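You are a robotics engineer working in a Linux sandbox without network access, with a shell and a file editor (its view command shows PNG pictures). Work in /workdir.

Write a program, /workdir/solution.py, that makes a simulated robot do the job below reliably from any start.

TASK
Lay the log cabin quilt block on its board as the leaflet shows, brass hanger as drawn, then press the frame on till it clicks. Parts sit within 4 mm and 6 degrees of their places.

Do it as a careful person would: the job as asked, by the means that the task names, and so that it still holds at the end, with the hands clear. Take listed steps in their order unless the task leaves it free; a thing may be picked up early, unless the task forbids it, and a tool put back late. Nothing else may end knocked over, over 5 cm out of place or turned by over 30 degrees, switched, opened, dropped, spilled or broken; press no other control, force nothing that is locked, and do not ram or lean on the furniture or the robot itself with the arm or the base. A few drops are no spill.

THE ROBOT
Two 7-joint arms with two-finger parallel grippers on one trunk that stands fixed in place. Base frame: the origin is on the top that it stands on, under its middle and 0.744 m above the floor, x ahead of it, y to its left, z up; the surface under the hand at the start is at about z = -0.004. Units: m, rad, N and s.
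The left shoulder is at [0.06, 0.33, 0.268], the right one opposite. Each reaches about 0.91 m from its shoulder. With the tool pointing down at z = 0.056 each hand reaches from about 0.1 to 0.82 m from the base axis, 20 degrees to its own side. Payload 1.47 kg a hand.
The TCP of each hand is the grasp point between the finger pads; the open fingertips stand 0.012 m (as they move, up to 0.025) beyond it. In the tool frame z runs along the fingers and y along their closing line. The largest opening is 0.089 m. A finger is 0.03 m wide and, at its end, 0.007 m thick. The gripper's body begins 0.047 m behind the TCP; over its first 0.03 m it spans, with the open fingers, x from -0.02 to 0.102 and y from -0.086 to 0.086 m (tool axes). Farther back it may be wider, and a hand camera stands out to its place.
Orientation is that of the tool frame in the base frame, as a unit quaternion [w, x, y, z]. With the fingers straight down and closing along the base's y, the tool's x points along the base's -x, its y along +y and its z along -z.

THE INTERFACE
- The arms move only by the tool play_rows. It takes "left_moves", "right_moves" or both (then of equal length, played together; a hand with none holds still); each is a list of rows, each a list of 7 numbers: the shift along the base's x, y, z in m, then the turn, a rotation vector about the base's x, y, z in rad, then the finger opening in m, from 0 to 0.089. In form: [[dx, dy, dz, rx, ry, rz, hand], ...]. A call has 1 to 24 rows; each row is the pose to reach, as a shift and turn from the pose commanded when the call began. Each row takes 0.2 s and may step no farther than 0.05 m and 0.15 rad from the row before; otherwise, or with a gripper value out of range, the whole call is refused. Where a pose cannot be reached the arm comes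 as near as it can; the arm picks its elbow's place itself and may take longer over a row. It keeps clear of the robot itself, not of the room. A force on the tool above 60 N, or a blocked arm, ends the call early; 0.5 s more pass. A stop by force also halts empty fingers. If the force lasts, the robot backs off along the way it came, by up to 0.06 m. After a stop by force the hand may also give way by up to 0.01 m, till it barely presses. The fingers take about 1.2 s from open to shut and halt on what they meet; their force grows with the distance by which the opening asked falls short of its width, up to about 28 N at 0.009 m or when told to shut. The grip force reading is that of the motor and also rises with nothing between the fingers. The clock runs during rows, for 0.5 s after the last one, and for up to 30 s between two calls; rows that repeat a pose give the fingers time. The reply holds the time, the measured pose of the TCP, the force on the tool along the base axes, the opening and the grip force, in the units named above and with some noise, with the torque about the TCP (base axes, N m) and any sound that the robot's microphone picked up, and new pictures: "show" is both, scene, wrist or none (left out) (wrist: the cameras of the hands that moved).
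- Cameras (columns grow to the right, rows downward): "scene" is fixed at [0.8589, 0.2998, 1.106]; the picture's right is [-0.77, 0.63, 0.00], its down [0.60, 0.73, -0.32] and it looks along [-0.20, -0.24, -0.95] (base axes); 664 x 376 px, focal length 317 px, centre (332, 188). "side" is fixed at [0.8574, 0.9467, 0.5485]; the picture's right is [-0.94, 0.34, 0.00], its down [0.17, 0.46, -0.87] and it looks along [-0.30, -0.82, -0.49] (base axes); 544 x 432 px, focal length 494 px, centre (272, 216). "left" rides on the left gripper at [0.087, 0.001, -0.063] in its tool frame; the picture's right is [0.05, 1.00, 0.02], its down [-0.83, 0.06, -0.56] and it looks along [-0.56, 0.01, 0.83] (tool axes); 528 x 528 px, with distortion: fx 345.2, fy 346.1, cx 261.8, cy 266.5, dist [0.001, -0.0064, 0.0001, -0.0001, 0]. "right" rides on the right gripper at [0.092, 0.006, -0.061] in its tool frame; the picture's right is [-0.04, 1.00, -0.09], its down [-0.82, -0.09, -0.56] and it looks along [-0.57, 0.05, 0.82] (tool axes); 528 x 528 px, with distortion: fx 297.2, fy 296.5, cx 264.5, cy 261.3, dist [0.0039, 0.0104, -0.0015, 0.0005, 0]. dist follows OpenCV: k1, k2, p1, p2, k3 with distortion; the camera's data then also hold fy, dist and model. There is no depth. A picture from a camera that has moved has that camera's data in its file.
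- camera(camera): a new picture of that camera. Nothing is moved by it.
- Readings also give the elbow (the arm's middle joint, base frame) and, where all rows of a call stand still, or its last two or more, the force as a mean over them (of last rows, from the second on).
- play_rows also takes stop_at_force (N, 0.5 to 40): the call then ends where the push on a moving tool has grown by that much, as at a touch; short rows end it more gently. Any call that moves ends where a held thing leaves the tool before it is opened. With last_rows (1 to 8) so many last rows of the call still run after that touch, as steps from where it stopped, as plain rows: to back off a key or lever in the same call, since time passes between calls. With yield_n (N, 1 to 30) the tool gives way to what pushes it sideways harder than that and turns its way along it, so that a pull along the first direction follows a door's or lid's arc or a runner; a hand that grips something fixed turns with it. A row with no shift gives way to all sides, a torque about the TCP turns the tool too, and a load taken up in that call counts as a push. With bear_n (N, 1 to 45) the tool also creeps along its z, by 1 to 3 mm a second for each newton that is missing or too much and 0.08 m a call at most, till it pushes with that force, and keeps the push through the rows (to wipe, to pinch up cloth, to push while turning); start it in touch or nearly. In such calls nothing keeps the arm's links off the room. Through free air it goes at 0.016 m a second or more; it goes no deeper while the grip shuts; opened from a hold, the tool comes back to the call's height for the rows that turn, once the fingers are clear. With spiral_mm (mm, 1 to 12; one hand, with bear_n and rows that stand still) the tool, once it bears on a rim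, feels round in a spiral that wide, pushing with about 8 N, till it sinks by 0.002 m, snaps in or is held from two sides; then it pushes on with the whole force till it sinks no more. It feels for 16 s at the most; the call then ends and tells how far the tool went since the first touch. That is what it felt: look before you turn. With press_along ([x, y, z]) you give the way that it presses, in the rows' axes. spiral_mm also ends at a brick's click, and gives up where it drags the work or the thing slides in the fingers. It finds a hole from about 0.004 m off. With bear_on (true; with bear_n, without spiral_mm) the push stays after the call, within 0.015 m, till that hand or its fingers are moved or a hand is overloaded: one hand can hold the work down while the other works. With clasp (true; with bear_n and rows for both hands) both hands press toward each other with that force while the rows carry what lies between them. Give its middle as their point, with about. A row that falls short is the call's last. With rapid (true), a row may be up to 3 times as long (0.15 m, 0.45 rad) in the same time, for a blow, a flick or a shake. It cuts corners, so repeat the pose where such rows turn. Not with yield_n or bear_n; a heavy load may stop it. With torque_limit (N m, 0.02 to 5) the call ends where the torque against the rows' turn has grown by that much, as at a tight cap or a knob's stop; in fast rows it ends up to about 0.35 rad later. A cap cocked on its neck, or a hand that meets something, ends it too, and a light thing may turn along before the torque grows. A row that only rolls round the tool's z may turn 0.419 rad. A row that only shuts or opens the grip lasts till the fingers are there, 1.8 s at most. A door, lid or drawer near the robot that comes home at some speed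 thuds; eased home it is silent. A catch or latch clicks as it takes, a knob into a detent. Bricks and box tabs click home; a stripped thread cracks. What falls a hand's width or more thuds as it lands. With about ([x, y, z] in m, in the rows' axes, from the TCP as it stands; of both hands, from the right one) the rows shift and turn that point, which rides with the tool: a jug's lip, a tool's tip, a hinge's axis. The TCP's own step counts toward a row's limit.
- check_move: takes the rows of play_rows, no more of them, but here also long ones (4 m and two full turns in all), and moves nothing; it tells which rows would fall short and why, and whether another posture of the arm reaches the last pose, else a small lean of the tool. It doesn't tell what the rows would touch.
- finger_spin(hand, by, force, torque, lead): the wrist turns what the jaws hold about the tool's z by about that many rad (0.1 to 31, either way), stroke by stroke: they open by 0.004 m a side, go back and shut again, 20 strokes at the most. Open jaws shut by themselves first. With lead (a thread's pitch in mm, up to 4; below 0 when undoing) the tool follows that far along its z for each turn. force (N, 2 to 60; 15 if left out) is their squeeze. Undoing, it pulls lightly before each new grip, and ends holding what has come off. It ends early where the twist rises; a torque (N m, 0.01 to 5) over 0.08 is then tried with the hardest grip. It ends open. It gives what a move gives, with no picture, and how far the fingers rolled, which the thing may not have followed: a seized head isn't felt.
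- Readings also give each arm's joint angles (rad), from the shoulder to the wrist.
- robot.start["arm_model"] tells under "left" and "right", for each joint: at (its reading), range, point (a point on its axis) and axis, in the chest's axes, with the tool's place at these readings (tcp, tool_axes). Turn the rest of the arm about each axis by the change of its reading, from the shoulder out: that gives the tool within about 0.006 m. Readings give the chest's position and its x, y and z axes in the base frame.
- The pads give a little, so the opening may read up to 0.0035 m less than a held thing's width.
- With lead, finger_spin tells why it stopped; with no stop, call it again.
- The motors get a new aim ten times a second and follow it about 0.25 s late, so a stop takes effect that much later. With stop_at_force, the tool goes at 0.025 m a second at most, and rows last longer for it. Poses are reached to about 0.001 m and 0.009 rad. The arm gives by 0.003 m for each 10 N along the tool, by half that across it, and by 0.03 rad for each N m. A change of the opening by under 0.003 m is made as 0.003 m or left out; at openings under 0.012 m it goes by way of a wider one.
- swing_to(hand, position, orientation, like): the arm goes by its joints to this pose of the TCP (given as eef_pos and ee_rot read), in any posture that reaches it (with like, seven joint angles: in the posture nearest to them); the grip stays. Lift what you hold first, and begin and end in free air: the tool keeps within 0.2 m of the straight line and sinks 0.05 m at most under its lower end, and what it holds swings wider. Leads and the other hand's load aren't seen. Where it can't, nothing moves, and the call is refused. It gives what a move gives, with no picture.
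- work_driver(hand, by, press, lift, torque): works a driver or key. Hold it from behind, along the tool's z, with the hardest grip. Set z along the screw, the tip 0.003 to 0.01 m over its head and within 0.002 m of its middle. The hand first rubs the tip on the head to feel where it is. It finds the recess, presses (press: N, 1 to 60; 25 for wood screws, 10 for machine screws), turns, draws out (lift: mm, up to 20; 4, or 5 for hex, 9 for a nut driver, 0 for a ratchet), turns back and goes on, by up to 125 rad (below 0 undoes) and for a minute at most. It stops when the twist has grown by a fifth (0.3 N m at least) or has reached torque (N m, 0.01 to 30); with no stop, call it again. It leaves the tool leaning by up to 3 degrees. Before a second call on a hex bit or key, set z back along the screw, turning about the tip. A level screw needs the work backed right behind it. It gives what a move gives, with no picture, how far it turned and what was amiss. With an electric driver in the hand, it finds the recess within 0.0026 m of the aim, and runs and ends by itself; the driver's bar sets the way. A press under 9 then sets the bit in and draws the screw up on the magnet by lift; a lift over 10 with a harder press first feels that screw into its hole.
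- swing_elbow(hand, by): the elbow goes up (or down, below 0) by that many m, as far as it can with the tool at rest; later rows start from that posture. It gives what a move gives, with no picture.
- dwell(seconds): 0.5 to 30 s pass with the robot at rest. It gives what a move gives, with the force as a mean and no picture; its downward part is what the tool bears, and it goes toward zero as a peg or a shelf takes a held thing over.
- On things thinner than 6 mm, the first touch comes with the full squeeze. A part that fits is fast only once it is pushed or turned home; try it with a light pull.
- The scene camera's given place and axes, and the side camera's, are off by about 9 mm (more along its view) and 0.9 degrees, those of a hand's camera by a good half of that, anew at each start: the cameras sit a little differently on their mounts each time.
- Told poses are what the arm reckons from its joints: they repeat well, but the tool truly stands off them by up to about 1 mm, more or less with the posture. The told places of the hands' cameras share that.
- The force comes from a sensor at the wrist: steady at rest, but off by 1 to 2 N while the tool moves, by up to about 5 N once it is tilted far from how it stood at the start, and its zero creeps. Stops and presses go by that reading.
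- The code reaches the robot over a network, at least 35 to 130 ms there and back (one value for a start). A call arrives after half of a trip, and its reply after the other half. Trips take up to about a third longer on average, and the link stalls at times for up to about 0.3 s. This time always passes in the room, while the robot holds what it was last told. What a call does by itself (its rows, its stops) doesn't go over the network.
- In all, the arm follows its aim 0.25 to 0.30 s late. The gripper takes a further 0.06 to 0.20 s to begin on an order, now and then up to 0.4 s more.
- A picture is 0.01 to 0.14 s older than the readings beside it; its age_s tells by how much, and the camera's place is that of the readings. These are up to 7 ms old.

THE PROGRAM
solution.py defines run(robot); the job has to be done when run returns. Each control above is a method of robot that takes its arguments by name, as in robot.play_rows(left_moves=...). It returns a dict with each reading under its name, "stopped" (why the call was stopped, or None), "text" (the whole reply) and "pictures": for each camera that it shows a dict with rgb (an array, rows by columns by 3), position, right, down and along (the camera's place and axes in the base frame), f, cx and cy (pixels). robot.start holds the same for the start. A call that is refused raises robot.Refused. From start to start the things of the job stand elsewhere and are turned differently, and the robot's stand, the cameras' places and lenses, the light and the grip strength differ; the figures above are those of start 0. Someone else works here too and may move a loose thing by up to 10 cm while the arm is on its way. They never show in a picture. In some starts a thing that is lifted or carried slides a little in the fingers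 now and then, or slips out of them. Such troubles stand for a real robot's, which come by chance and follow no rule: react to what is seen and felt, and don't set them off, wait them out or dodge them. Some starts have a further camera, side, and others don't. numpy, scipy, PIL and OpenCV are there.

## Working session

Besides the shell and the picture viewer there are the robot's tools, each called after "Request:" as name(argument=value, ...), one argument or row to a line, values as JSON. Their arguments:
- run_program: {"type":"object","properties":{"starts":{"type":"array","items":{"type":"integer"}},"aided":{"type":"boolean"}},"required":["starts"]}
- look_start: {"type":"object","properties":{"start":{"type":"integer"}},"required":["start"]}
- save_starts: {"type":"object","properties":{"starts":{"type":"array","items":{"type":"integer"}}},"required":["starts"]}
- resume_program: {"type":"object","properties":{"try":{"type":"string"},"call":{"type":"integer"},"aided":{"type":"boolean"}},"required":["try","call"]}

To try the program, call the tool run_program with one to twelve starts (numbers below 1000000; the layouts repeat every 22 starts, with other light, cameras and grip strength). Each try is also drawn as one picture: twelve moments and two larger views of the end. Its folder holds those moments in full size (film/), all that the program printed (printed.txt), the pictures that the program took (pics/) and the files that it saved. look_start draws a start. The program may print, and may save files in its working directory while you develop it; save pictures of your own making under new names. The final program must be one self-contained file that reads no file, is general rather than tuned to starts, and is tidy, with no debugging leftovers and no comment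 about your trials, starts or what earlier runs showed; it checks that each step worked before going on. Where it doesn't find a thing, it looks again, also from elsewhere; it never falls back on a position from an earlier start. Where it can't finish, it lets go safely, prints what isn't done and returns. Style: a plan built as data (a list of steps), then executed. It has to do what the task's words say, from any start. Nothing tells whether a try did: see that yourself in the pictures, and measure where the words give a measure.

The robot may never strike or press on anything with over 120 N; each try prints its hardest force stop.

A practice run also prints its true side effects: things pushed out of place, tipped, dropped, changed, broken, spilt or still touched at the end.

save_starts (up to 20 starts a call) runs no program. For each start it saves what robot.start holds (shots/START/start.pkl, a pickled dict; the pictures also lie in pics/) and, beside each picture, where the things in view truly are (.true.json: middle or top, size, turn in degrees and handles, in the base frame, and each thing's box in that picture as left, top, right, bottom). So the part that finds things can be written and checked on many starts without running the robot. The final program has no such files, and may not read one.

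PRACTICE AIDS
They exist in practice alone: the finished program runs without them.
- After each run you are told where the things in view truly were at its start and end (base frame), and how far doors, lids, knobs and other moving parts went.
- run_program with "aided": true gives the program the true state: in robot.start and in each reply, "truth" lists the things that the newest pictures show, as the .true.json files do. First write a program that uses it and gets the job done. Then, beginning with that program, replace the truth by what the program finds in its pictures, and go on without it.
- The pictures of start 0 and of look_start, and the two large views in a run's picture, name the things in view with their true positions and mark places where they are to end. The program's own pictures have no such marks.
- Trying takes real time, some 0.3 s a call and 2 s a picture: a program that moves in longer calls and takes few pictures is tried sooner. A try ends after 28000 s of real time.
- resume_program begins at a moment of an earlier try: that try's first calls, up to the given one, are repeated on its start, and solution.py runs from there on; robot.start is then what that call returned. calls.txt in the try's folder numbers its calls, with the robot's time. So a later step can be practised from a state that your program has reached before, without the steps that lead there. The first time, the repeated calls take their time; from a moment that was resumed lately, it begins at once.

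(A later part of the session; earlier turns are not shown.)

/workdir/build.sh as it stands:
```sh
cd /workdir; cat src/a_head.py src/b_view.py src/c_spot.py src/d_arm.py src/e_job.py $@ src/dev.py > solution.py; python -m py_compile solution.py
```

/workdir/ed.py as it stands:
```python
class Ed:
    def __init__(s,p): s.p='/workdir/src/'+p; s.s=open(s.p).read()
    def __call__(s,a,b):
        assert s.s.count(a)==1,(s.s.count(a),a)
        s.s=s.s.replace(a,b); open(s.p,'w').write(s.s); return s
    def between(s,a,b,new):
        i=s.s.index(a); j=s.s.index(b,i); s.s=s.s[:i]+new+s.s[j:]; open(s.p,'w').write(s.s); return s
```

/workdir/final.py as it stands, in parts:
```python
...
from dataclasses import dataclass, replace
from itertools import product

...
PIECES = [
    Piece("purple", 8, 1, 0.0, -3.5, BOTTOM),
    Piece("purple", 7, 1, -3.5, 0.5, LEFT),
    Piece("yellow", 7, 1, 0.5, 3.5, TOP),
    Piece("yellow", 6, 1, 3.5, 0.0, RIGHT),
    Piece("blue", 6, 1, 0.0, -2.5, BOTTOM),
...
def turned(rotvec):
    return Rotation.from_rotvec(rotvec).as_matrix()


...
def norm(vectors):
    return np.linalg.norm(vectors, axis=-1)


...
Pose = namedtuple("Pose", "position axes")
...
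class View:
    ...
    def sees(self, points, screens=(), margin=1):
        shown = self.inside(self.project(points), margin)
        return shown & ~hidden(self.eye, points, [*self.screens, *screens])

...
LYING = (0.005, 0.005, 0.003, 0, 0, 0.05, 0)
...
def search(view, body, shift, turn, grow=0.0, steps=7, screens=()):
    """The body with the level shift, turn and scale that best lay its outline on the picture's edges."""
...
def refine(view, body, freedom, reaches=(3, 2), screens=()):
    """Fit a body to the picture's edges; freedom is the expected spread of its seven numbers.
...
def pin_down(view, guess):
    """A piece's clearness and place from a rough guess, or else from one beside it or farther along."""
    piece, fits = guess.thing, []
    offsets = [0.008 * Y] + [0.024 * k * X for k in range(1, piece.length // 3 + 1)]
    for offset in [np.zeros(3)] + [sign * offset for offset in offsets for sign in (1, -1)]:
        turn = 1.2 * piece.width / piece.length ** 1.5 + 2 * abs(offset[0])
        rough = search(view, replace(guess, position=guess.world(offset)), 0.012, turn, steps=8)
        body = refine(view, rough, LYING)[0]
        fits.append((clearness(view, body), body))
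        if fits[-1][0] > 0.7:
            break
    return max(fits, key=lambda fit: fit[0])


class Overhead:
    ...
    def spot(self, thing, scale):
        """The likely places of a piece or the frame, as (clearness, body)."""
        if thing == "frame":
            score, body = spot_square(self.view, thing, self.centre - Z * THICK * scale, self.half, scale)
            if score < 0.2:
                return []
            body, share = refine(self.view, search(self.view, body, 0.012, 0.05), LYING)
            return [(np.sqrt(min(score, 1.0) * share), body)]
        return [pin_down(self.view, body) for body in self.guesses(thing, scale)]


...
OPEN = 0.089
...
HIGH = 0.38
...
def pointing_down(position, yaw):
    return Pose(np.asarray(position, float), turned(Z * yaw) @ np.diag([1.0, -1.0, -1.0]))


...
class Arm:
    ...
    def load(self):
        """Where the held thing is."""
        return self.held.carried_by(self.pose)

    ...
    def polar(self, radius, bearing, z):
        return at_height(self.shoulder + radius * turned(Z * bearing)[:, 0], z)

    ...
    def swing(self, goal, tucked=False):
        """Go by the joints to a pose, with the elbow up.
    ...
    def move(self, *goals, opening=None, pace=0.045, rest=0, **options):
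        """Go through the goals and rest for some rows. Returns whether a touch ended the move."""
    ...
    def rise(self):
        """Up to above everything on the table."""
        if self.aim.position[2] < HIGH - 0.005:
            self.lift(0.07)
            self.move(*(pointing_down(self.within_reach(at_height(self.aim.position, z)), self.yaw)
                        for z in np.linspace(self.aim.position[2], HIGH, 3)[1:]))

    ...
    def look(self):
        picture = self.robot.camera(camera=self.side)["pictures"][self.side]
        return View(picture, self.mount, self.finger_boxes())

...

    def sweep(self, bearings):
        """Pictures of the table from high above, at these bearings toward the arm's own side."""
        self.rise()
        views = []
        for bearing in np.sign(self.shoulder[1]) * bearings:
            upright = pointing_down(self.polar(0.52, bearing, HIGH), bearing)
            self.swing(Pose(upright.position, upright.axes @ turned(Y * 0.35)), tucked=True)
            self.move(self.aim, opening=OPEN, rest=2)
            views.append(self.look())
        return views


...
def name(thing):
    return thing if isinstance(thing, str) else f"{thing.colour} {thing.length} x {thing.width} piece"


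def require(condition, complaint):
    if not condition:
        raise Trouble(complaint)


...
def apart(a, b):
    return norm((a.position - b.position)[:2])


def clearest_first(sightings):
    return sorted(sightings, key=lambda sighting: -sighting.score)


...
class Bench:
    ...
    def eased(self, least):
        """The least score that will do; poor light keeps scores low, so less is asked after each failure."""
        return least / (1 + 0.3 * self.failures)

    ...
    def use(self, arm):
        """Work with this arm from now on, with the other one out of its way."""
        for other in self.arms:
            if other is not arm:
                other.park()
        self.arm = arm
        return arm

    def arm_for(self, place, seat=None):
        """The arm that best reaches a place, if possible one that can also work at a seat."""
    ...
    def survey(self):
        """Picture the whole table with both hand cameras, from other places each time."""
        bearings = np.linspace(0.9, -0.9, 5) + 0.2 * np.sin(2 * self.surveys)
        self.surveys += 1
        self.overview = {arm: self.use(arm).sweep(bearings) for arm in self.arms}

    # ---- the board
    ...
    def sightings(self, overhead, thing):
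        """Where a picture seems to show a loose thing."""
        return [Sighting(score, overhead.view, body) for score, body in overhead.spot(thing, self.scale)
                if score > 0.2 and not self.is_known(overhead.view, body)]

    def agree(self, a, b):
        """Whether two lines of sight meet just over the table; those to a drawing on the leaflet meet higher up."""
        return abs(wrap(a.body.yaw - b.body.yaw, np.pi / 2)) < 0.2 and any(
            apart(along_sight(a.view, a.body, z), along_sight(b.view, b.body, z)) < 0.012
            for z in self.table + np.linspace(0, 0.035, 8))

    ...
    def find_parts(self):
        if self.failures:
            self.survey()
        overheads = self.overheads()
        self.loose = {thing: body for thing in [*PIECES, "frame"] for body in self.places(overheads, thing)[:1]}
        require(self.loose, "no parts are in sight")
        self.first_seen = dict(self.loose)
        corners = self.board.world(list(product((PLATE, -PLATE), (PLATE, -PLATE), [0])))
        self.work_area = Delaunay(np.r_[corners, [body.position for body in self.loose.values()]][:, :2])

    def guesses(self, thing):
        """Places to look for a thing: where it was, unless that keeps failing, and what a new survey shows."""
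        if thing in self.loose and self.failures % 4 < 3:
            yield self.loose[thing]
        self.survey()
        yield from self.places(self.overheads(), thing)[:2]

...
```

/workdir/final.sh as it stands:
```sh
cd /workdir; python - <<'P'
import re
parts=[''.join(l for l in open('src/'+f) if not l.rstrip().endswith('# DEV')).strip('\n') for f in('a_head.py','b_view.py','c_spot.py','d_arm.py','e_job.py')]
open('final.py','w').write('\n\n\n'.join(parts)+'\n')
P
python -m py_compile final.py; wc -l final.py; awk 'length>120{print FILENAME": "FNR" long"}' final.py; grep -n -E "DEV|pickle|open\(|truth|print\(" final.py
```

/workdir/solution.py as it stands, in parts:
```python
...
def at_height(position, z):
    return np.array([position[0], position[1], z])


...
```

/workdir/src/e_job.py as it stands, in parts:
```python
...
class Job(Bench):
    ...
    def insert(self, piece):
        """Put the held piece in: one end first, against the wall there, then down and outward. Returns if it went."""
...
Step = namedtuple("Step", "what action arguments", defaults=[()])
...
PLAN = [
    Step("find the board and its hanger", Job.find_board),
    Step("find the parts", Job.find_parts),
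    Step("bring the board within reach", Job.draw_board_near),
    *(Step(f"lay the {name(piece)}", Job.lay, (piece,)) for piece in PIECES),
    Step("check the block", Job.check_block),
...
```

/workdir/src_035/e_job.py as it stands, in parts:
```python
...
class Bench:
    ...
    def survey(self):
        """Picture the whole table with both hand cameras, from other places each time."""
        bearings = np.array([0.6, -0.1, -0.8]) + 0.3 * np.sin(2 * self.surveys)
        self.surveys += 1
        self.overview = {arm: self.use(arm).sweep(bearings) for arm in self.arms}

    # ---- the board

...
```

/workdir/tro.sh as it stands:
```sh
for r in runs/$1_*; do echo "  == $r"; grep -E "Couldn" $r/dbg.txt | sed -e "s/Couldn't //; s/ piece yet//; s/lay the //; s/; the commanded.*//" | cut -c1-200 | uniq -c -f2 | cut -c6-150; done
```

```bash
cd /workdir && python - <<'E'
from ed import Ed
c=Ed('c_spot.py')
c('''    """A piece's clearness and place from a rough guess, or else from one beside it or farther along."""
    piece, fits''','''    """A thing's clearness and place from a rough guess; a piece's also from one beside it or farther along."""
    if guess.thing == "frame":
        return refine(view, search(view, guess, 0.012, 0.05), LYING)[::-1]
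    piece, fits''')
c('''            body, share = refine(self.view, search(self.view, body, 0.012, 0.05), LYING)
''','''            share, body = pin_down(self.view, body)
''')
a=Ed('d_arm.py')
a.s=a.s[:a.s.index('    def sweep(self, bearings):')]+'''    def look_down(self, bearing):
        """A picture of the table from above everything on it."""
        bearing = np.clip(bearing, -1.1, 1.1)
        upright = pointing_down(self.polar(0.52, bearing, HIGH), bearing)
        self.rise()
        self.swing(Pose(upright.position, upright.axes @ turned(Y * 0.35)), tucked=True)
        self.move(self.aim, opening=OPEN, rest=2)
        return self.look()
'''
open(a.p,'w').write(a.s)
e=Ed('e_job.py')
e('''        bearings = np.linspace(0.9, -0.9, 5) + 0.2 * np.sin(2 * self.surveys)
        self.surveys += 1
        self.overview = {arm: self.use(arm).sweep(bearings) for arm in self.arms}
''','''        bearings = np.array([0.6, -0.1, -0.8]) + 0.3 * np.sin(2 * self.surveys)
        self.surveys += 1
        self.overview = {arm: [self.use(arm).look_down(bearing) for bearing in np.sign(arm.shoulder[1]) * bearings]
                         for arm in self.arms}
''')
e.between('    def agree(self, a, b):','        require(self.loose, "no parts','''    def views_of(self, place):
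        """The survey's pictures, and then, as far as they are needed, new ones that are aimed at a place."""
        for views in self.overview.values():
            yield from views
        arm = self.use(self.arm_for(place))
        for aside in 0, 0.3, -0.3:
            yield arm.look_down(arm.bearing(place) + aside)

    def is_real(self, sighting):
        """Whether a thing shows in the same place from elsewhere, as no drawing on the upright leaflet does."""
        place = sighting.body.position
        for view in self.views_of(place):
            if view.sees(place) and norm(view.eye - sighting.view.eye) > 0.15:
                score, body = pin_down(view, sighting.body)
                print("  real?", name(body.thing), round(sighting.score, 2), place, round(score, 2), round(apart(body, sighting.body) * 1e3))  # DEV
                if score > self.eased(0.55) and apart(body, sighting.body) < 0.02:
                    print("  place", name(body.thing), round(min(score, sighting.score), 2), place)  # DEV
                    return True
        return False

    def places(self, overheads, thing):
        """Where the survey shows a loose thing, the clearest first."""
        found = clearest_first(sighting for overhead in overheads for sighting in self.sightings(overhead, thing))
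        return (sighting.body for sighting in found[:6] if self.is_real(sighting))

    def find_parts(self):
        if self.failures:
            self.survey()
        overheads = self.overheads()
        self.loose = {thing: body for thing in [*PIECES, "frame"] for body in islice(self.places(overheads, thing), 1)}
''')
e('''        yield from self.places(self.overheads(), thing)[:2]''','''        yield from islice(self.places(self.overheads(), thing), 3)''')
Ed('a_head.py')('from itertools import product','from itertools import islice, product')
E
sh final.sh; cat > t_sup2.py <<'E'
from util import *
import sys,final as S
from final import *
cv2.setNumThreads(1)
for f in sorted(glob.glob('sv_old/*.pkl'),key=lambda f:int(f.split('/')[1][:-4]))[int(sys.argv[1])::2]:
    d=pickle.load(open(f,'rb')); V=d['V']; t=d['T']['block frame']
    for k,s,b in d['found']:
        if b.thing!='frame' or s<.35: continue
        true=norm((b.position-t['centre'])[:2])<.015; o=[]
        for j,v in enumerate(V):
            if j!=k and v.sees(b.position):
                s2,b2=pin_down(v,b); o.append((round(s2,2),round(apart(b,b2)*1e3)))
        print(f[7:-4],'TRUE' if true else 'false',round(s,2),b.position[:2].round(2),[tuple(map(float,x)) for x in o],flush=True)
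E
export OMP_NUM_THREADS=1 OPENBLAS_NUM_THREADS=1; python t_sup2.py 0 > a.log & python t_sup2.py 1 > b.log; wait; cat a.log b.log | grep TRUE | cut -d' ' -f1,3- | sed 's/\[[^]]*\] //' | tr '\n' ';'; echo; cat a.log b.log | grep false
```

```text
1651 final.py
1640:            print(f"Couldn't {step.what} yet: {trouble}")
1649:            print("Not done: " + "; ".join(left.what for left in PLAN[done:]))
1651:    print("The block is laid and the frame has clicked on.")
0 0.97 [(0.96, 3.0), (0.91, 5.0)];2 0.97 [(0.95, 1.0), (1.0, 3.0)];2 0.98 [(0.97, 1.0), (1.0, 1.0)];5 0.74 [(0.88, 6.0)];7 0.9 [(0.84, 7.0)];9 0.68 [(0.8, 1.0), (0.71, 6.0)];9 0.83 [(0.96, 1.0), (0.71, 6.0)];11 0.72 [(0.98, 0.0)];11 0.96 [(0.72, 1.0)];13 0.8 [(0.85, 3.0), (0.99, 1.0), (1.0, 4.0)];15 0.82 [(0.93, 0.0), (0.39, 20.0)];17 0.87 [(0.95, 3.0), (0.58, 5.0)];19 0.97 [(0.97, 1.0)];21 0.74 [];23 0.94 [(1.0, 2.0), (0.56, 4.0)];1 0.87 [(0.8, 2.0), (1.0, 6.0), (0.34, 11.0)];1 0.9 [(0.98, 2.0), (1.0, 3.0), (0.09, 10.0)];4 0.86 [(0.99, 10.0)];6 0.88 [(0.99, 2.0), (1.0, 3.0)];8 0.86 [(0.94, 2.0), (0.84, 4.0)];8 0.89 [(0.96, 2.0), (0.84, 2.0)];10 0.97 [(0.79, 0.0)];10 0.83 [(0.94, 0.0)];12 0.9 [(0.92, 2.0), (1.0, 5.0)];12 0.97 [(0.85, 2.0), (1.0, 12.0)];14 0.93 [(0.8, 0.0), (0.95, 7.0)];16 0.76 [(0.94, 1.0)];18 0.95 [];18 0.63 [(0.92, 2.0)];20 0.92 [(0.53, 9.0)];22 0.98 [(0.93, 1.0), (0.64, 3.0)];22 0.67 [(0.91, 3.0), (0.96, 2.0)];24 0.76 [(0.97, 1.0)];
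0 false 0.4 [ 0.33 -0.19] [(0.21, 11.0), (0.34, 12.0)]
0 false 0.62 [ 0.63 -0.25] [(0.44, 7.0), (0.43, 14.0)]
2 false 0.35 [ 0.26 -0.16] [(0.41, 18.0), (0.2, 18.0), (0.36, 3.0)]
5 false 0.38 [0.55 0.04] [(0.41, 5.0), (0.42, 3.0)]
7 false 0.39 [0.55 0.37] [(0.37, 7.0), (0.2, 10.0), (0.37, 10.0)]
7 false 0.66 [0.46 0.34] [(0.57, 5.0)]
7 false 0.46 [0.44 0.3 ] [(0.62, 8.0), (0.38, 10.0)]
7 false 0.49 [ 0.23 -0.02] [(0.19, 6.0), (0.38, 14.0)]
9 false 0.36 [ 0.39 -0.29] [(0.38, 11.0), (0.26, 12.0), (0.41, 10.0)]
9 false 0.39 [ 0.31 -0.1 ] [(0.36, 14.0), (0.4, 9.0)]
9 false 0.56 [0.47 0.38] [(0.45, 10.0)]
11 false 0.44 [0.56 0.1 ] [(0.7, 9.0), (0.53, 10.0)]
11 false 0.35 [ 0.26 -0.6 ] [(0.26, 17.0)]
13 false 0.44 [0.55 0.35] [(0.47, 3.0), (0.38, 12.0)]
13 false 0.4 [0.56 0.31] [(0.26, 9.0), (0.34, 6.0), (0.56, 10.0)]
13 false 0.56 [ 0.19 -0.03] [(0.24, 14.0), (0.37, 12.0)]
15 false 0.73 [0.46 0.4 ] [(0.46, 7.0), (0.4, 10.0)]
15 false 0.41 [ 0.24 -0.59] [(0.23, 9.0)]
15 false 0.59 [0.43 0.37] [(0.38, 9.0), (0.36, 8.0)]
17 false 0.66 [0.49 0.38] [(0.54, 4.0), (1.0, 4.0), (0.88, 7.0)]
17 false 0.38 [ 0.25 -0.39] [(0.46, 5.0), (0.28, 13.0)]
19 false 0.39 [0.12 0.52] [(0.38, 16.0)]
19 false 0.42 [0.3  0.05] [(0.38, 5.0), (0.38, 14.0)]
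19 false 0.43 [ 0.22 -0.5 ] [(0.48, 12.0), (0.35, 10.0), (0.56, 6.0)]
19 false 0.5 [0.19 0.09] [(0.58, 8.0), (0.41, 10.0), (0.46, 4.0)]
23 false 0.62 [0.52 0.43] [(0.38, 8.0), (0.26, 9.0)]
23 false 0.36 [0.57 0.34] [(0.24, 14.0), (0.38, 11.0)]
1 false 0.43 [0.62 0.05] [(0.46, 7.0), (0.68, 6.0)]
1 false 0.35 [ 0.35 -0.11] [(0.32, 16.0), (0.22, 11.0), (0.21, 12.0)]
1 false 0.35 [ 0.57 -0.19] [(0.38, 13.0), (0.42, 3.0)]
4 false 0.39 [0.23 0.3 ] [(0.25, 17.0), (0.21, 18.0)]
4 false 0.38 [ 0.28 -0.39] [(0.37, 3.0), (0.36, 19.0), (0.36, 11.0)]
4 false 0.49 [0.47 0.31] [(0.42, 8.0)]
6 false 0.41 [0.53 0.44] [(0.6, 15.0)]
6 false 0.37 [0.5  0.09] [(0.35, 13.0), (0.32, 15.0), (0.42, 5.0), (0.36, 5.0)]
6 false 0.38 [ 0.24 -0.22] [(0.32, 13.0), (0.32, 11.0), (0.39, 15.0)]
6 false 0.57 [ 0.47 -0.19] [(0.55, 2.0), (0.46, 11.0)]
8 false 0.37 [0.05 0.01] []
8 false 0.35 [ 0.32 -0.42] [(0.22, 11.0), (0.29, 15.0)]
8 false 0.36 [ 0.29 -0.07] [(0.22, 12.0), (0.33, 13.0), (0.3, 9.0)]
10 false 0.49 [0.22 0.03] [(0.28, 4.0), (0.25, 9.0)]
10 false 0.37 [ 0.6  -0.17] [(0.2, 11.0), (0.23, 8.0), (0.29, 11.0)]
14 false 0.63 [0.48 0.45] [(0.41, 4.0), (0.74, 7.0), (0.95, 14.0)]
16 false 0.37 [0.5  0.53] [(0.42, 3.0)]
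18 false 0.4 [ 0.3 -0.1] [(0.5, 11.0), (0.31, 4.0)]
18 false 0.39 [ 0.26 -0.06] [(0.4, 15.0)]
22 false 0.48 [ 0.34 -0.2 ] [(0.24, 11.0), (0.33, 13.0)]
24 false 0.37 [0.5  0.45] [(0.47, 20.0)]
```

```bash
cd /workdir && python - <<'E'
from ed import Ed
Ed('e_job.py')('score > self.eased(0.55) and apart','score > 0.6 - 0.03 * self.failures and apart')
E
sh build.sh; cat > inj_leaf.txt <<'E'
def _inject(job):
    c=next((np.array(t['centre']) for n,k,q in job.robot.log for t in q.get('truth') or [] if t['name']=='leaflet'))
    for k,d in (1,(0,0,0)),(3,(.06,.12,0)),(11,(-.05,-.1,0)):
        b=job.loose[PIECES[k]]; job.loose[PIECES[k]]=replace(b,position=at_height(c+d,b.position[2]))
PLAN.insert(3,Step('inject',_inject))
E
cat inj_leaf.txt >> solution.py
```

```text
(no output)
```

Request:
run_program(
  starts=[104,107,109,8,16,18],
  aided=true,
)

```text
start 104: the program ran to its end; ended at 1877 s after 937 calls; force stops 0; side effects: none; picture: runs/038_start104/film.png
truly, at the start (base frame, m): hearth square middle [0.566, -0.149, 0.012], turned -114.0 degrees; quilt strip middle [0.612, 0.76, 0.008], turned 18.0 degrees; quilt strip middle [0.694, 0.486, 0.012], turned 112.0 degrees; quilt strip middle [0.513, 0.026, 0.012], turned -124.0 degrees; quilt strip middle [0.657, -0.014, 0.012], turned 70.0 degrees; quilt strip middle [0.432, -0.092, 0.012], turned 85.0 degrees; quilt strip middle [0.622, -0.148, 0.012], turned -115.0 degrees; quilt strip middle [0.451, 0.039, 0.012], turned -98.0 degrees; quilt strip middle [0.475, -0.121, 0.012], turned 65.0 degrees; quilt strip middle [0.678, 0.645, 0.012], turned 93.0 degrees; quilt strip middle [0.598, -0.044, 0.012], turned -97.0 degrees; quilt strip middle [0.645, 0.531, 0.012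], turned -83.0 degrees; quilt strip middle [0.543, -0.046, 0.012], turned -98.0 degrees; block frame middle [0.495, 0.562, 0.015], turned 7.0 degrees; strip tray middle [0.537, -0.059, 0.006], turned 79.0 degrees; backing board middle [0.599, 0.239, 0.009], turned 71.0 degrees
truly, at the end (base frame, m): hearth square middle [0.615, 0.23, 0.019], turned -18.0 degrees; quilt strip middle [0.623, 0.258, 0.019], turned -18.0 degrees; quilt strip middle [0.59, 0.249, 0.019], turned -108.0 degrees; quilt strip middle [0.597, 0.206, 0.019], turned 162.0 degrees; quilt strip middle [0.642, 0.222, 0.019], turned -108.0 degrees; quilt strip middle [0.629, 0.276, 0.019], turned 162.0 degrees; quilt strip middle [0.572, 0.254, 0.019], turned 72.0 degrees; quilt strip middle [0.592, 0.188, 0.019], turned -18.0 degrees; quilt strip middle [0.66, 0.216, 0.019], turned -108.0 degrees; quilt strip middle [0.635, 0.294, 0.019], turned -18.0 degrees; quilt strip middle [0.554, 0.26, 0.019], turned 72.0 degrees; quilt strip middle [0.586, 0.17, 0.019], turned 162.0 degrees; quilt strip middle [0.678, 0.211, 0.019], turned 72.0 degrees; block frame middle [0.614, 0.231, 0.022], turned -18.0 degrees; yellow t-shirt middle [0.222, 0.717, 0.032], its own corners (two of the hem, then the upper outer ends) [[0.301, 0.725, 0.001], [0.23, 0.713, 0.001], [0.169, 0.814, 0.001], [0.28, 0.642, 0.001]], the middle of its top edge [0.138, 0.736, 0.005], 20% lying open
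MB 405 real 2106 3 [937 1877s] The block is laid and the frame has clicked on.

start 107: the program ran to its end; ended at 2059 s after 1200 calls; force stops 0; side effects: none; picture: runs/038_start107/film.png
truly, at the start (base frame, m): hearth square middle [0.281, -0.669, 0.008], turned -96.0 degrees; quilt strip middle [0.346, 0.273, 0.005], turned -179.0 degrees; quilt strip middle [0.221, -0.486, 0.008], turned -91.0 degrees; quilt strip middle [0.345, 0.023, 0.009], turned -88.0 degrees; quilt strip middle [0.351, -0.481, 0.008], turned 83.0 degrees; quilt strip middle [0.145, -0.601, 0.008], turned 93.0 degrees; quilt strip middle [0.165, -0.482, 0.008], turned -66.0 degrees; quilt strip middle [0.344, -0.643, 0.008], turned 75.0 degrees; quilt strip middle [0.207, -0.595, 0.008], turned 78.0 degrees; quilt strip middle [0.329, 0.142, 0.009], turned -66.0 degrees; quilt strip middle [0.295, -0.51, 0.008], turned 83.0 degrees; quilt strip middle [0.297, 0.063, 0.009], turned -81.0 degrees; quilt strip middle [0.252, -0.554, 0.008], turned -97.0 degrees; block frame middle [0.16, 0.086, 0.012], turned -86.0 degrees; backing board middle [0.291, -0.215, 0.007], turned 125.0 degrees; leaflet middle [-0.077, -0.618, 0.13], turned 88.0 degrees
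truly, at the end (base frame, m): hearth square middle [0.281, -0.669, 0.008], turned -96.0 degrees; quilt strip middle [0.346, 0.273, 0.005], turned -179.0 degrees; quilt strip middle [0.221, -0.486, 0.008], turned -91.0 degrees; quilt strip middle [0.345, 0.023, 0.009], turned -88.0 degrees; quilt strip middle [0.351, -0.481, 0.008], turned 83.0 degrees; quilt strip middle [0.145, -0.601, 0.008], turned 93.0 degrees; quilt strip middle [0.165, -0.482, 0.008], turned -66.0 degrees; quilt strip middle [0.332, -0.174, 0.016], turned 126.0 degrees; quilt strip middle [0.207, -0.595, 0.008], turned 78.0 degrees; quilt strip middle [0.261, -0.154, 0.016], turned 36.0 degrees; quilt strip middle [0.242, -0.239, 0.016], turned 126.0 degrees; quilt strip middle [0.332, -0.266, 0.016], turned -144.0 degrees; quilt strip middle [0.354, -0.168, 0.016], turned -54.0 degrees; block frame middle [0.16, 0.086, 0.012], turned -86.0 degrees; strip tray middle [0.252, -0.554, 0.003], turned 83.0 degrees
MB 488 real 2172 22 [1200 2058s] Not done: lay the blue 5 x 1 piece; lay the pink 5 x 1 pi

start 109: the program ran to its end; ended at 1750 s after 863 calls; force stops 0; side effects: none; picture: runs/038_start109/film.png
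truly, at the start (base frame, m): hearth square middle [0.653, -0.177, 0.003], turned -82.0 degrees; quilt strip middle [0.591, 0.765, -0.001], turned 16.0 degrees; quilt strip middle [0.626, 0.462, 0.003], turned -79.0 degrees; quilt strip middle [0.508, -0.024, 0.003], turned 101.0 degrees; quilt strip middle [0.67, -0.024, 0.003], turned -90.0 degrees; quilt strip middle [0.502, -0.188, 0.003], turned -68.0 degrees; quilt strip middle [0.701, -0.127, 0.003], turned 117.0 degrees; quilt strip middle [0.46, -0.034, 0.003], turned -80.0 degrees; quilt strip middle [0.596, 0.633, 0.003], turned 112.0 degrees; quilt strip middle [0.556, -0.12, 0.003], turned -68.0 degrees; quilt strip middle [0.567, 0.5, 0.003], turned 82.0 degrees; quilt strip middle [0.624, -0.036, 0.003], turned 100.0 degrees; quilt strip middle [0.595, -0.064, 0.003], turned -81.0 degrees; block frame middle [0.432, 0.551, 0.006], turned -86.0 degrees; leaflet middle [0.253, -0.171, 0.124], turned 86.0 degrees; strip tray middle [0.583, -0.084, -0.003], turned 99.0 degrees
truly, at the end (base frame, m): hearth square middle [0.48, 0.225, 0.011], turned -31.0 degrees; quilt strip middle [0.497, 0.251, 0.011], turned -31.0 degrees; quilt strip middle [0.459, 0.249, 0.011], turned 59.0 degrees; quilt strip middle [0.457, 0.204, 0.011], turned 149.0 degrees; quilt strip middle [0.506, 0.209, 0.011], turned 59.0 degrees; quilt strip middle [0.506, 0.268, 0.011], turned -31.0 degrees; quilt strip middle [0.443, 0.26, 0.011], turned -121.0 degrees; quilt strip middle [0.446, 0.188, 0.011], turned -31.0 degrees; quilt strip middle [0.523, 0.2, 0.011], turned -121.0 degrees; quilt strip middle [0.516, 0.285, 0.011], turned -31.0 degrees; quilt strip middle [0.426, 0.27, 0.011], turned 59.0 degrees; quilt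 strip middle [0.436, 0.171, 0.011], turned -31.0 degrees; quilt strip middle [0.54, 0.19, 0.011], turned 59.0 degrees; block frame middle [0.48, 0.225, 0.014], turned -121.0 degrees; yellow t-shirt middle [0.17, 0.664, 0.023], its own corners (two of the hem, then the upper outer ends) [[0.248, 0.678, -0.008], [0.178, 0.661, -0.008], [0.109, 0.756, -0.008], [0.234, 0.595, -0.008]], the middle of its top edge [0.084, 0.676, -0.004], 20% lying open
MB 391 real 1989 4 [863 1750s] The block is laid and the frame has clicked on.

start 8: the program crashed; ended at 244 s after 116 calls; force stops 0; side effects: none; picture: runs/038_start8/film.png
truly, at the start (base frame, m): hearth square middle [0.575, -0.185, 0.008], turned 1.0 degrees; quilt strip middle [0.549, 0.712, 0.004], turned -13.0 degrees; quilt strip middle [0.698, 0.417, 0.008], turned 74.0 degrees; quilt strip middle [0.503, 0.007, 0.008], turned -85.0 degrees; quilt strip middle [0.649, -0.068, 0.008], turned -115.0 degrees; quilt strip middle [0.447, -0.159, 0.008], turned -1.0 degrees; quilt strip middle [0.455, -0.008, 0.008], turned 101.0 degrees; quilt strip middle [0.627, -0.167, 0.008], turned 82.0 degrees; quilt strip middle [0.69, 0.572, 0.008], turned -87.0 degrees; quilt strip middle [0.486, -0.251, 0.004], turned -3.0 degrees; quilt strip middle [0.64, 0.471, 0.008], turned -98.0 degrees; quilt strip middle [0.606, -0.084, 0.008], turned -116.0 degrees; quilt strip middle [0.536, -0.095, 0.008], turned -104.0 degrees; block frame middle [0.51, 0.515, 0.011], turned -95.0 degrees; leaflet middle [0.235, -0.161, 0.129], turned 86.0 degrees; backing board middle [0.562, 0.242, 0.006], turned 70.0 degrees
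truly, at the end (base frame, m): hearth square middle [0.575, -0.185, 0.008], turned 1.0 degrees; quilt strip middle [0.549, 0.712, 0.004], turned -13.0 degrees; quilt strip middle [0.698, 0.417, 0.008], turned 74.0 degrees; quilt strip middle [0.503, 0.007, 0.008], turned -85.0 degrees; quilt strip middle [0.649, -0.068, 0.008], turned -115.0 degrees; quilt strip middle [0.447, -0.159, 0.008], turned -1.0 degrees; quilt strip middle [0.455, -0.008, 0.008], turned 101.0 degrees; quilt strip middle [0.627, -0.167, 0.008], turned 82.0 degrees; quilt strip middle [0.69, 0.572, 0.008], turned -87.0 degrees; quilt strip middle [0.486, -0.251, 0.004], turned -3.0 degrees; quilt strip middle [0.64, 0.471, 0.008], turned -98.0 degrees; quilt strip middle [0.606, -0.084, 0.008], turned -116.0 degrees; quilt strip middle [0.536, -0.095, 0.008], turned -104.0 degrees; block frame middle [0.51, 0.515, 0.011], turned -95.0 degrees; leaflet middle [0.235, -0.161, 0.129], turned 86.0 degrees
MB 319 real 494 0 [116 244s]   place frame 0.89 [0.5096 0.5147 0.0017]
Traceback (most recent call last):
  File "solution.py", line 1739, in run
    try: _run(rec)
         ~~~~^^^^^
  File "solution.py", line 1682, in run
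    if not carry_out(job, step):
           ~~~~~~~~~^^^^^^^^^^^
  File "solution.py", line 1670, in carry_out
    step.action(job, *step.arguments)
    ~~~~~~~~~~~^^^^^^^^^^^^^^^^^^^^^^
  File "solution.py", line 1746, in _inject
    b=job.loose[PIECES[k]]; job.loose[PIECES[k]]=replace(b,position=at_height(c+d,b.position[2]))
      ~~~~~~~~~^^^^^^^^^^^
KeyError: Piece(colour='cream', length=2, width=1, x=1.5, y=0.0, out=(1, 0, 0))

start 16: the program ran to its end; ended at 1668 s after 818 calls; force stops 0; side effects: none; picture: runs/038_start16/film.png
truly, at the start (base frame, m): hearth square middle [0.566, -0.149, 0.012], turned -114.0 degrees; quilt strip middle [0.612, 0.76, 0.008], turned 18.0 degrees; quilt strip middle [0.694, 0.488, 0.012], turned 112.0 degrees; quilt strip middle [0.513, 0.026, 0.012], turned -124.0 degrees; quilt strip middle [0.657, -0.014, 0.012], turned 70.0 degrees; quilt strip middle [0.432, -0.092, 0.012], turned 85.0 degrees; quilt strip middle [0.622, -0.148, 0.012], turned -115.0 degrees; quilt strip middle [0.451, 0.038, 0.012], turned -98.0 degrees; quilt strip middle [0.475, -0.121, 0.012], turned 65.0 degrees; quilt strip middle [0.678, 0.645, 0.012], turned 93.0 degrees; quilt strip middle [0.598, -0.044, 0.012], turned -97.0 degrees; quilt strip middle [0.645, 0.531, 0.012], turned -83.0 degrees; quilt strip middle [0.543, -0.046, 0.012], turned -98.0 degrees; block frame middle [0.495, 0.562, 0.015], turned 7.0 degrees; leaflet middle [0.232, 0.002, 0.133], turned 73.0 degrees; strip tray middle [0.537, -0.059, 0.006], turned 79.0 degrees
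truly, at the end (base frame, m): hearth square middle [0.614, 0.231, 0.019], turned -107.0 degrees; quilt strip middle [0.622, 0.26, 0.019], turned -17.0 degrees; quilt strip middle [0.588, 0.249, 0.019], turned -107.0 degrees; quilt strip middle [0.597, 0.206, 0.019], turned 163.0 degrees; quilt strip middle [0.642, 0.223, 0.019], turned -107.0 degrees; quilt strip middle [0.629, 0.277, 0.019], turned 163.0 degrees; quilt strip middle [0.571, 0.255, 0.019], turned 73.0 degrees; quilt strip middle [0.591, 0.189, 0.019], turned -17.0 degrees; quilt strip middle [0.66, 0.218, 0.019], turned -107.0 degrees; quilt strip middle [0.634, 0.295, 0.019], turned -17.0 degrees; quilt strip middle [0.553, 0.26, 0.019], turned 73.0 degrees; quilt strip middle [0.585, 0.171, 0.019], turned 163.0 degrees; quilt strip middle [0.677, 0.212, 0.019], turned 73.0 degrees; block frame middle [0.614, 0.232, 0.022], turned -17.0 degrees; yellow t-shirt middle [0.222, 0.717, 0.032], its own corners (two of the hem, then the upper outer ends) [[0.301, 0.725, 0.001], [0.23, 0.713, 0.001], [0.169, 0.814, 0.001], [0.28, 0.642, 0.001]], the middle of its top edge [0.138, 0.736, 0.005], 20% lying open
MB 388 real 1877 1 [818 1668s] The block is laid and the frame has clicked on.

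start 18: the program ran to its end; ended at 1743 s after 893 calls; force stops 0; side effects: none; picture: runs/038_start18/film.png
truly, at the start (base frame, m): hearth square middle [0.577, -0.162, 0.005], turned -116.0 degrees; quilt strip middle [0.542, 0.613, 0.005], turned 99.0 degrees; quilt strip middle [0.462, -0.008, 0.005], turned -76.0 degrees; quilt strip middle [0.571, 0.446, 0.005], turned 90.0 degrees; quilt strip middle [0.401, -0.138, 0.005], turned -93.0 degrees; quilt strip middle [0.619, -0.016, 0.005], turned 90.0 degrees; quilt strip middle [0.426, -0.025, 0.005], turned 98.0 degrees; quilt strip middle [0.636, -0.127, 0.005], turned 81.0 degrees; quilt strip middle [0.474, -0.12, 0.005], turned -94.0 degrees; quilt strip middle [0.584, 0.563, 0.005], turned -84.0 degrees; quilt strip middle [0.561, -0.043, 0.005], turned -84.0 degrees; quilt strip middle [0.53, 0.496, 0.005], turned -89.0 degrees; quilt strip middle [0.524, -0.079, 0.005], turned -89.0 degrees; block frame middle [0.405, 0.532, 0.008], turned -89.0 degrees; strip tray middle [0.524, -0.079, -0.002], turned 91.0 degrees; leaflet middle [0.249, -0.178, 0.124], turned 95.0 degrees
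truly, at the end (base frame, m): hearth square middle [0.518, 0.241, 0.013], turned 19.0 degrees; quilt strip middle [0.507, 0.271, 0.013], turned 18.0 degrees; quilt strip middle [0.483, 0.242, 0.013], turned -73.0 degrees; quilt strip middle [0.518, 0.207, 0.013], turned 17.0 degrees; quilt strip middle [0.549, 0.251, 0.013], turned -73.0 degrees; quilt strip middle [0.501, 0.292, 0.013], turned -163.0 degrees; quilt strip middle [0.463, 0.235, 0.013], turned 107.0 degrees; quilt strip middle [0.524, 0.187, 0.013], turned 17.0 degrees; quilt strip middle [0.569, 0.256, 0.013], turned -73.0 degrees; quilt strip middle [0.495, 0.312, 0.013], turned -163.0 degrees; quilt strip middle [0.443, 0.228, 0.013], turned -73.0 degrees; quilt strip middle [0.53, 0.167, 0.013], turned -163.0 degrees; quilt strip middle [0.589, 0.263, 0.013], turned -73.0 degrees; block frame middle [0.517, 0.241, 0.017], turned -73.0 degrees; yellow t-shirt middle [0.143, 0.664, 0.024], its own corners (two of the hem, then the upper outer ends) [[0.221, 0.675, -0.007], [0.15, 0.661, -0.007], [0.086, 0.759, -0.007], [0.203, 0.592, -0.007]], the middle of its top edge [0.057, 0.68, -0.003], 20% lying open; frame tray middle [0.452, 0.532, -0.002], turned 91.0 degrees
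MB 399 real 1960 7 [893 1743s] The block is laid and the frame has clicked on.
```

```bash
cd /workdir; sh tro.sh 038 | cut -c1-200; sh final.sh > /dev/null; grep -h "real?" runs/038_start8/dbg.txt | grep cream; for s in 104 16 109 18; do echo $s; grep "real?" runs/038_start$s/dbg.txt | awk '$(NF-1)<0.6' | cut -c1-100 | head -20; done
```

```text
  == runs/038_start104
 1 [364 767s] blue 6 x 1: it slid in the fingers
 1 [737 1442s] cream 2 x 1: it slid in the fingers
 1 [754 1478s] cream 2 x 1: it isn't under the fingers
  == runs/038_start107
 1 [145 347s] purple 7 x 1: something is in the right hand's way
 9 [366 726s] blue 6 x 1: the blue 6 x 1 piece wasn't found
12 [799 1364s] blue 5 x 1: the blue 5 x 1 piece wasn't found
  == runs/038_start109
 1 [126 324s] purple 7 x 1: something is in the left hand's way
 1 [240 525s] yellow 6 x 1: something is in the left hand's way
 1 [529 1104s] teal 4 x 1: nothing was felt there
 1 [648 1301s] cream 2 x 1: something is in the left hand's way
  == runs/038_start16
 1 [293 651s] yellow 6 x 1: it slid in the fingers
  == runs/038_start18
 1 [107 290s] purple 8 x 1: it slid in the fingers
 1 [158 374s] purple 7 x 1: something is in the left hand's way
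 1 [204 458s] purple 7 x 1: the fingers had no room beside it
 1 [631 1228s] cream 3 x 1: it slid in the fingers
 3 [680 1305s] cream 2 x 1: the left arm didn't arrive (it fell short)
  == runs/038_start8
[59 144s]   real? cream 3 x 1 piece 0.99 [0.6985 0.4187 0.0049] 0.83 3
[59 144s]   real? cream 2 x 1 piece 0.66 [0.2279 0.0287 0.0079] 0.13 12
[63 180s]   real? cream 2 x 1 piece 0.66 [0.2279 0.0287 0.0079] -0.05 16
[66 183s]   real? cream 2 x 1 piece 0.66 [0.2279 0.0287 0.0079] -0.1 18
[69 187s]   real? cream 2 x 1 piece 0.66 [0.2279 0.0287 0.0079] 0.01 11
[69 187s]   real? cream 2 x 1 piece 0.44 [0.1834 0.0845 0.0071] -0.56 8
[69 187s]   real? cream 2 x 1 piece 0.44 [0.1834 0.0845 0.0071] 0.0 9
[72 191s]   real? cream 2 x 1 piece 0.44 [0.1834 0.0845 0.0071] -0.31 7
[75 194s]   real? cream 2 x 1 piece 0.44 [0.1834 0.0845 0.0071] -0.32 8
[78 196s]   real? cream 2 x 1 piece 0.44 [0.1834 0.0845 0.0071] -0.32 8
[78 196s]   real? cream 2 x 1 piece 0.38 [ 0.7067 -0.3401  0.0087] 0.03 10
[81 200s]   real? cream 2 x 1 piece 0.38 [ 0.7067 -0.3401  0.0087] 0.04 8
[84 204s]   real? cream 2 x 1 piece 0.38 [ 0.7067 -0.3401  0.0087] 0.21 14
[87 206s]   real? cream 2 x 1 piece 0.38 [ 0.7067 -0.3401  0.0087] 0.2 5
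[87 206s]   real? cream 2 x 1 piece 0.26 [ 0.2451 -0.0786  0.0081] -0.13 9
[87 206s]   real? cream 2 x 1 piece 0.26 [ 0.2451 -0.0786  0.0081] -0.65 16
[92 218s]   real? cream 2 x 1 piece 0.26 [ 0.2451 -0.0786  0.0081] 0.22 11
[95 220s]   real? cream 2 x 1 piece 0.26 [ 0.2451 -0.0786  0.0081] 0.17 20
[98 225s]   real? cream 2 x 1 piece 0.26 [ 0.2451 -0.0786  0.0081] 0.22 11
[98 225s]   real? cream 2 x 1 piece 0.25 [ 0.2498 -0.1971  0.0087] -0.88 15
[98 225s]   real? cream 2 x 1 piece 0.25 [ 0.2498 -0.1971  0.0087] 0.06 13
[101 227s]   real? cream 2 x 1 piece 0.25 [ 0.2498 -0.1971  0.0087] -0.57 13
[107 234s]   real? cream 2 x 1 piece 0.25 [ 0.2498 -0.1971  0.0087] -0.51 13
[107 234s]   real? cream 2 x 1 piece 0.22 [ 0.2232 -0.1477  0.0079] 0.14 10
[107 234s]   real? cream 2 x 1 piece 0.22 [ 0.2232 -0.1477  0.0079] 0.15 16
[110 236s]   real? cream 2 x 1 piece 0.22 [ 0.2232 -0.1477  0.0079] -0.0 4
[113 240s]   real? cream 2 x 1 piece 0.22 [ 0.2232 -0.1477  0.0079] -0.48 12
[116 244s]   real? cream 2 x 1 piece 0.22 [ 0.2232 -0.1477  0.0079] -0.01 4
104
[59 148s]   real? purple 8 x 1 piece 1.0 [ 0.543  -0.047   0.0126] 0.0 1
[59 148s]   real? purple 7 x 1 piece 0.99 [0.6455 0.5308 0.0113] 0.0 1
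[65 183s]   real? yellow 7 x 1 piece 1.0 [ 0.5982 -0.0446  0.0109] 0.0 2
[74 214s]   real? cream 2 x 1 piece 0.89 [0.2212 0.1202 0.0126] 0.0 13
[74 214s]   real? cream 2 x 1 piece 0.89 [0.2212 0.1202 0.0126] -0.2 18
[74 214s]   real? cream 2 x 1 piece 0.89 [0.2212 0.1202 0.0126] 0.0 18
[79 253s]   real? cream 2 x 1 piece 0.89 [0.2212 0.1202 0.0126] -0.44 16
[82 255s]   real? cream 2 x 1 piece 0.89 [0.2212 0.1202 0.0126] -0.5 16
[85 259s]   real? cream 2 x 1 piece 0.89 [0.2212 0.1202 0.0126] 0.04 7
[85 259s]   real? cream 2 x 1 piece 0.75 [0.2688 0.1717 0.0119] 0.0 8
[85 259s]   real? cream 2 x 1 piece 0.75 [0.2688 0.1717 0.0119] 0.09 11
[85 259s]   real? cream 2 x 1 piece 0.75 [0.2688 0.1717 0.0119] -0.59 12
[88 264s]   real? cream 2 x 1 piece 0.75 [0.2688 0.1717 0.0119] 0.08 6
[91 266s]   real? cream 2 x 1 piece 0.75 [0.2688 0.1717 0.0119] 0.04 6
[94 270s]   real? cream 2 x 1 piece 0.68 [0.2667 0.2221 0.0107] 0.01 12
[94 270s]   real? cream 2 x 1 piece 0.68 [0.2667 0.2221 0.0107] -0.18 23
[94 270s]   real? cream 2 x 1 piece 0.68 [0.2667 0.2221 0.0107] 0.04 15
[97 273s]   real? cream 2 x 1 piece 0.68 [0.2667 0.2221 0.0107] -0.04 15
[100 276s]   real? cream 2 x 1 piece 0.68 [0.2667 0.2221 0.0107] -0.08 17
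[103 278s]   real? cream 2 x 1 piece 0.68 [0.2667 0.2221 0.0107] 0.34 15
16
[60 150s]   real? purple 8 x 1 piece 1.0 [ 0.543  -0.0477  0.0056] 0.0 14
[60 150s]   real? purple 7 x 1 piece 1.0 [0.645  0.5323 0.0105] 0.0 3
[66 180s]   real? yellow 7 x 1 piece 1.0 [ 0.5988 -0.0419  0.0107] 0.0 2
[75 211s]   real? cream 2 x 1 piece 0.98 [0.2202 0.1171 0.0115] 0.06 17
[75 211s]   real? cream 2 x 1 piece 0.98 [0.2202 0.1171 0.0115] 0.06 14
[80 251s]   real? cream 2 x 1 piece 0.98 [0.2202 0.1171 0.0115] -0.84 2
[83 253s]   real? cream 2 x 1 piece 0.98 [0.2202 0.1171 0.0115] -0.84 4
[86 257s]   real? cream 2 x 1 piece 0.98 [0.2202 0.1171 0.0115] 0.02 10
[159 390s]   real? purple 7 x 1 piece 0.99 [0.645  0.5336 0.0095] 0.0 4
109
[59 149s]   real? purple 8 x 1 piece 1.0 [ 0.5966 -0.0635 -0.0015] 0.0 4
[59 149s]   real? purple 7 x 1 piece 0.98 [ 0.625  -0.0348  0.0018] 0.0 2
[59 149s]   real? blue 6 x 1 piece 0.96 [0.5955 0.6334 0.0026] 0.0 2
[71 196s]   real? blue 5 x 1 piece 0.93 [ 0.4589 -0.0327  0.002 ] 0.0 3
[149 354s]   real? purple 7 x 1 piece 0.98 [ 0.6233 -0.0352  0.004 ] 0.0 6
18
[60 148s]   real? purple 8 x 1 piece 1.0 [ 0.5221 -0.082   0.0014] 0.0 14
[60 148s]   real? yellow 6 x 1 piece 0.99 [0.5833 0.5618 0.0018] 0.0 8
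[72 198s]   real? blue 6 x 1 piece 0.97 [ 0.4745 -0.1197  0.0018] 0.0 3
[72 198s]   real? blue 5 x 1 piece 0.95 [ 0.635  -0.1282  0.0079] 0.0 3
[72 198s]   real? cream 2 x 1 piece 1.0 [0.5409 0.6117 0.0002] 0.0 7
```

```bash
cd /workdir && grep -E "blue|Couldn" runs/038_start107/dbg.txt | cut -c1-120 | head -40; for s in 104 16 109 18; do grep -A3 -E "LAY (purple 7|yellow 6|cream 2)" runs/038_start$s/dbg.txt | grep -E "close|Couldn" | cut -c1-130 | head -6; echo; done; python - <<'E'
from util import *
for s in 104,16,109,18,107:
    L=pickle.load(open(f'runs/038_start{s}/log.pkl','rb')); last=None
    for i,(n,k,q) in enumerate(L):
        if k.get('stop_at_force')==5 and q.get('stopped'): print(s,i,'BUMP',q['left_ft_force'],q['right_ft_force'],q['stopped'][:130])
        for t in (q.get('truth') or []) if q.get('pictures') else []:
            if t['name']=='leaflet' and (t['centre'],t['yaw'])!=last: last=t['centre'],t['yaw']; print(s,i,last)
E
```

```text
[79 202s]   real? blue 6 x 1 piece 0.3 [ 0.3393 -0.6499  0.0016] 0.34 2
[88 216s]   real? blue 5 x 1 piece 0.94 [ 0.3442 -0.6421  0.0083] 0.92 1
[88 216s]   place blue 5 x 1 piece 0.92 [ 0.3442 -0.6421  0.0083]
[145 347s] Couldn't lay the purple 7 x 1 piece yet: something is in the right hand's way
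[325 668s] LAY blue 6 x 1 piece
[351 708s]   real? blue 6 x 1 piece 0.3 [ 0.342  -0.6515  0.0089] 0.39 1
[357 714s]   real? blue 6 x 1 piece 0.3 [ 0.342  -0.6515  0.0089] 0.33 0
[360 719s]   real? blue 6 x 1 piece 0.3 [ 0.342  -0.6515  0.009 ] 0.3 1
[366 726s]   real? blue 6 x 1 piece 0.3 [ 0.342  -0.6515  0.009 ] 0.3 0
[366 726s] Couldn't lay the blue 6 x 1 piece yet: the blue 6 x 1 piece wasn't found
[366 726s] LAY blue 6 x 1 piece
[406 776s]   real? blue 6 x 1 piece 0.27 [ 0.3415 -0.6507  0.0065] 0.02 51
[412 782s]   real? blue 6 x 1 piece 0.27 [ 0.3415 -0.6507  0.0065] 0.3 3
[415 786s] Couldn't lay the blue 6 x 1 piece yet: the blue 6 x 1 piece wasn't found
[415 786s] LAY blue 6 x 1 piece
[440 826s]   real? blue 6 x 1 piece 0.39 [ 0.3442 -0.6522  0.0143] 0.22 2
[446 833s]   real? blue 6 x 1 piece 0.39 [ 0.3442 -0.6522  0.0143] 0.2 3
[446 833s] Couldn't lay the blue 6 x 1 piece yet: the blue 6 x 1 piece wasn't found
[446 833s] LAY blue 6 x 1 piece
[471 877s]   real? blue 6 x 1 piece 0.45 [ 0.3444 -0.6517  0.0142] 0.26 5
[477 883s]   real? blue 6 x 1 piece 0.45 [ 0.3444 -0.6517  0.0142] 0.32 3
[477 883s] Couldn't lay the blue 6 x 1 piece yet: the blue 6 x 1 piece wasn't found
[477 883s] LAY blue 6 x 1 piece
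[517 934s]   real? blue 6 x 1 piece 0.29 [ 0.3416 -0.651   0.0073] 0.0 7
[523 941s]   real? blue 6 x 1 piece 0.29 [ 0.3416 -0.651   0.0073] 0.33 2
[526 944s] Couldn't lay the blue 6 x 1 piece yet: the blue 6 x 1 piece wasn't found
[526 944s] LAY blue 6 x 1 piece
[551 988s]   real? blue 6 x 1 piece 0.33 [ 0.3386 -0.6507  0.0007] 0.34 2
[557 995s]   real? blue 6 x 1 piece 0.33 [ 0.3386 -0.6507  0.0007] 0.35 3
[557 995s] Couldn't lay the blue 6 x 1 piece yet: the blue 6 x 1 piece wasn't found
[557 995s] LAY blue 6 x 1 piece
[582 1036s]   real? blue 6 x 1 piece 0.22 [ 0.3448 -0.6512  0.0148] 0.27 4
[588 1042s]   real? blue 6 x 1 piece 0.22 [ 0.3448 -0.6512  0.0148] 0.21 4
[588 1042s] Couldn't lay the blue 6 x 1 piece yet: the blue 6 x 1 piece wasn't found
[588 1042s] LAY blue 6 x 1 piece
[637 1106s]   real? blue 6 x 1 piece 0.27 [ 0.3415 -0.6512  0.0069] 0.0 8
[643 1113s]   real? blue 6 x 1 piece 0.27 [ 0.3415 -0.6512  0.0069] 0.32 2
[646 1116s] Couldn't lay the blue 6 x 1 piece yet: the blue 6 x 1 piece wasn't found
[646 1116s] LAY blue 6 x 1 piece
[677 1163s]   real? blue 6 x 1 piece 0.29 [ 0.3393 -0.6504  0.0023] 0.24 2
[165 396s]    close left 0.0 [0.232  0.002  0.0113] [0. 0. 0.]
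[275 596s]    close left 0.0 [0.292  0.122  0.0115] [0. 0. 0.]
[681 1342s]    close left 0.0 [ 0.182 -0.098  0.008] [0. 0. 0.]
[747 1462s]    close left 0.66 [0.6126 0.7603 0.0058] [-1.0783 -0.3065 -3.7935]
[758 1484s]    close left 0.69 [0.6127 0.7613 0.0061] [-0.2337  0.6207 -1.4849]

[137 360s]    close left 0.0 [0.232  0.002  0.0105] [0. 0. 0.]
[247 559s]    close left 0.0 [0.292  0.122  0.0118] [0. 0. 0.]
[302 672s]    close left 0.99 [0.677  0.6457 0.0118] [ 0.0204 -0.252  -2.9381]
[642 1296s]    close left 0.0 [ 0.182  -0.098   0.0057] [0. 0. 0.]

[126 324s] Couldn't lay the purple 7 x 1 piece yet: something is in the left hand's way
[240 525s] Couldn't lay the yellow 6 x 1 piece yet: something is in the left hand's way
[268 586s]    close left 0.97 [ 0.5561 -0.1195  0.0023] [-2.1783  0.2507  2.0932]
[648 1301s] Couldn't lay the cream 2 x 1 piece yet: something is in the left hand's way
[682 1365s]    close left 1.0 [ 0.5901  0.7648 -0.0025] [-0.7161 -1.4155  1.5826]

[158 374s] Couldn't lay the purple 7 x 1 piece yet: something is in the left hand's way
[186 426s]    close left 0.99 [0.5289 0.4957 0.0062] [ 0.8168 -0.0357  1.7486]
[207 463s]    close left 0.98 [0.5397 0.4952 0.0051] [10.9592 -0.7557 -0.6569]
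[283 595s]    close left 0.0 [ 0.309  -0.058   0.0018] [0. 0. 0.]
[680 1305s] Couldn't lay the cream 2 x 1 piece yet: the left arm didn't arrive (it fell short)
[681 1306s] Couldn't lay the cream 2 x 1 piece yet: the left arm didn't arrive (it fell short)

104 12 ([0.232, 0.002, 0.133], 73.0)
104 165 ([0.182, 0.02, 0.133], 70.0)
104 275 ([0.18, 0.02, 0.133], 70.0)
104 681 ([0.176, 0.022, 0.133], 69.0)
104 692 ([0.175, 0.022, 0.133], 69.0)
16 0 ([0.232, 0.002, 0.133], 73.0)
16 137 ([0.179, 0.021, 0.133], 68.0)
16 247 ([0.178, 0.022, 0.133], 69.0)
16 642 ([0.173, 0.023, 0.133], 68.0)
109 0 ([0.253, -0.171, 0.124], 86.0)
109 126 BUMP [1.4, -0.2, 1.1] [-0.1, 0.1, 0.1] stopped in row 4 (left hand): the force on the tool changed by as much as was asked; the commanded pose now lies on the row's line
109 240 BUMP [2.6, -1.0, -0.2] [-0.2, -0.3, 0.0] stopped in row 6 (left hand): the force on the tool changed by as much as was asked; the commanded pose now lies on the row's line
109 251 ([0.252, -0.171, 0.124], 86.0)
109 648 BUMP [0.1, 0.3, -0.1] [-0.5, -0.9, -0.1] stopped in row 4 (left hand): the force on the tool changed by as much as was asked; the commanded pose now lies on the row's line
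18 0 ([0.249, -0.178, 0.124], 95.0)
18 158 BUMP [0.7, 1.1, 1.6] [0.0, 0.2, -0.7] stopped in row 4 (left hand): the force on the tool changed by as much as was asked; the commanded pose now lies on the row's line
107 0 ([-0.077, -0.618, 0.13], 88.0)
107 145 BUMP [-0.3, 0.5, 0.0] [0.9, 0.2, 1.8] stopped in row 4 (right hand): the force on the tool changed by as much as was asked; the commanded pose now lies on the row's lin
107 259 ([-0.096, -0.616, 0.13], 91.0)
```

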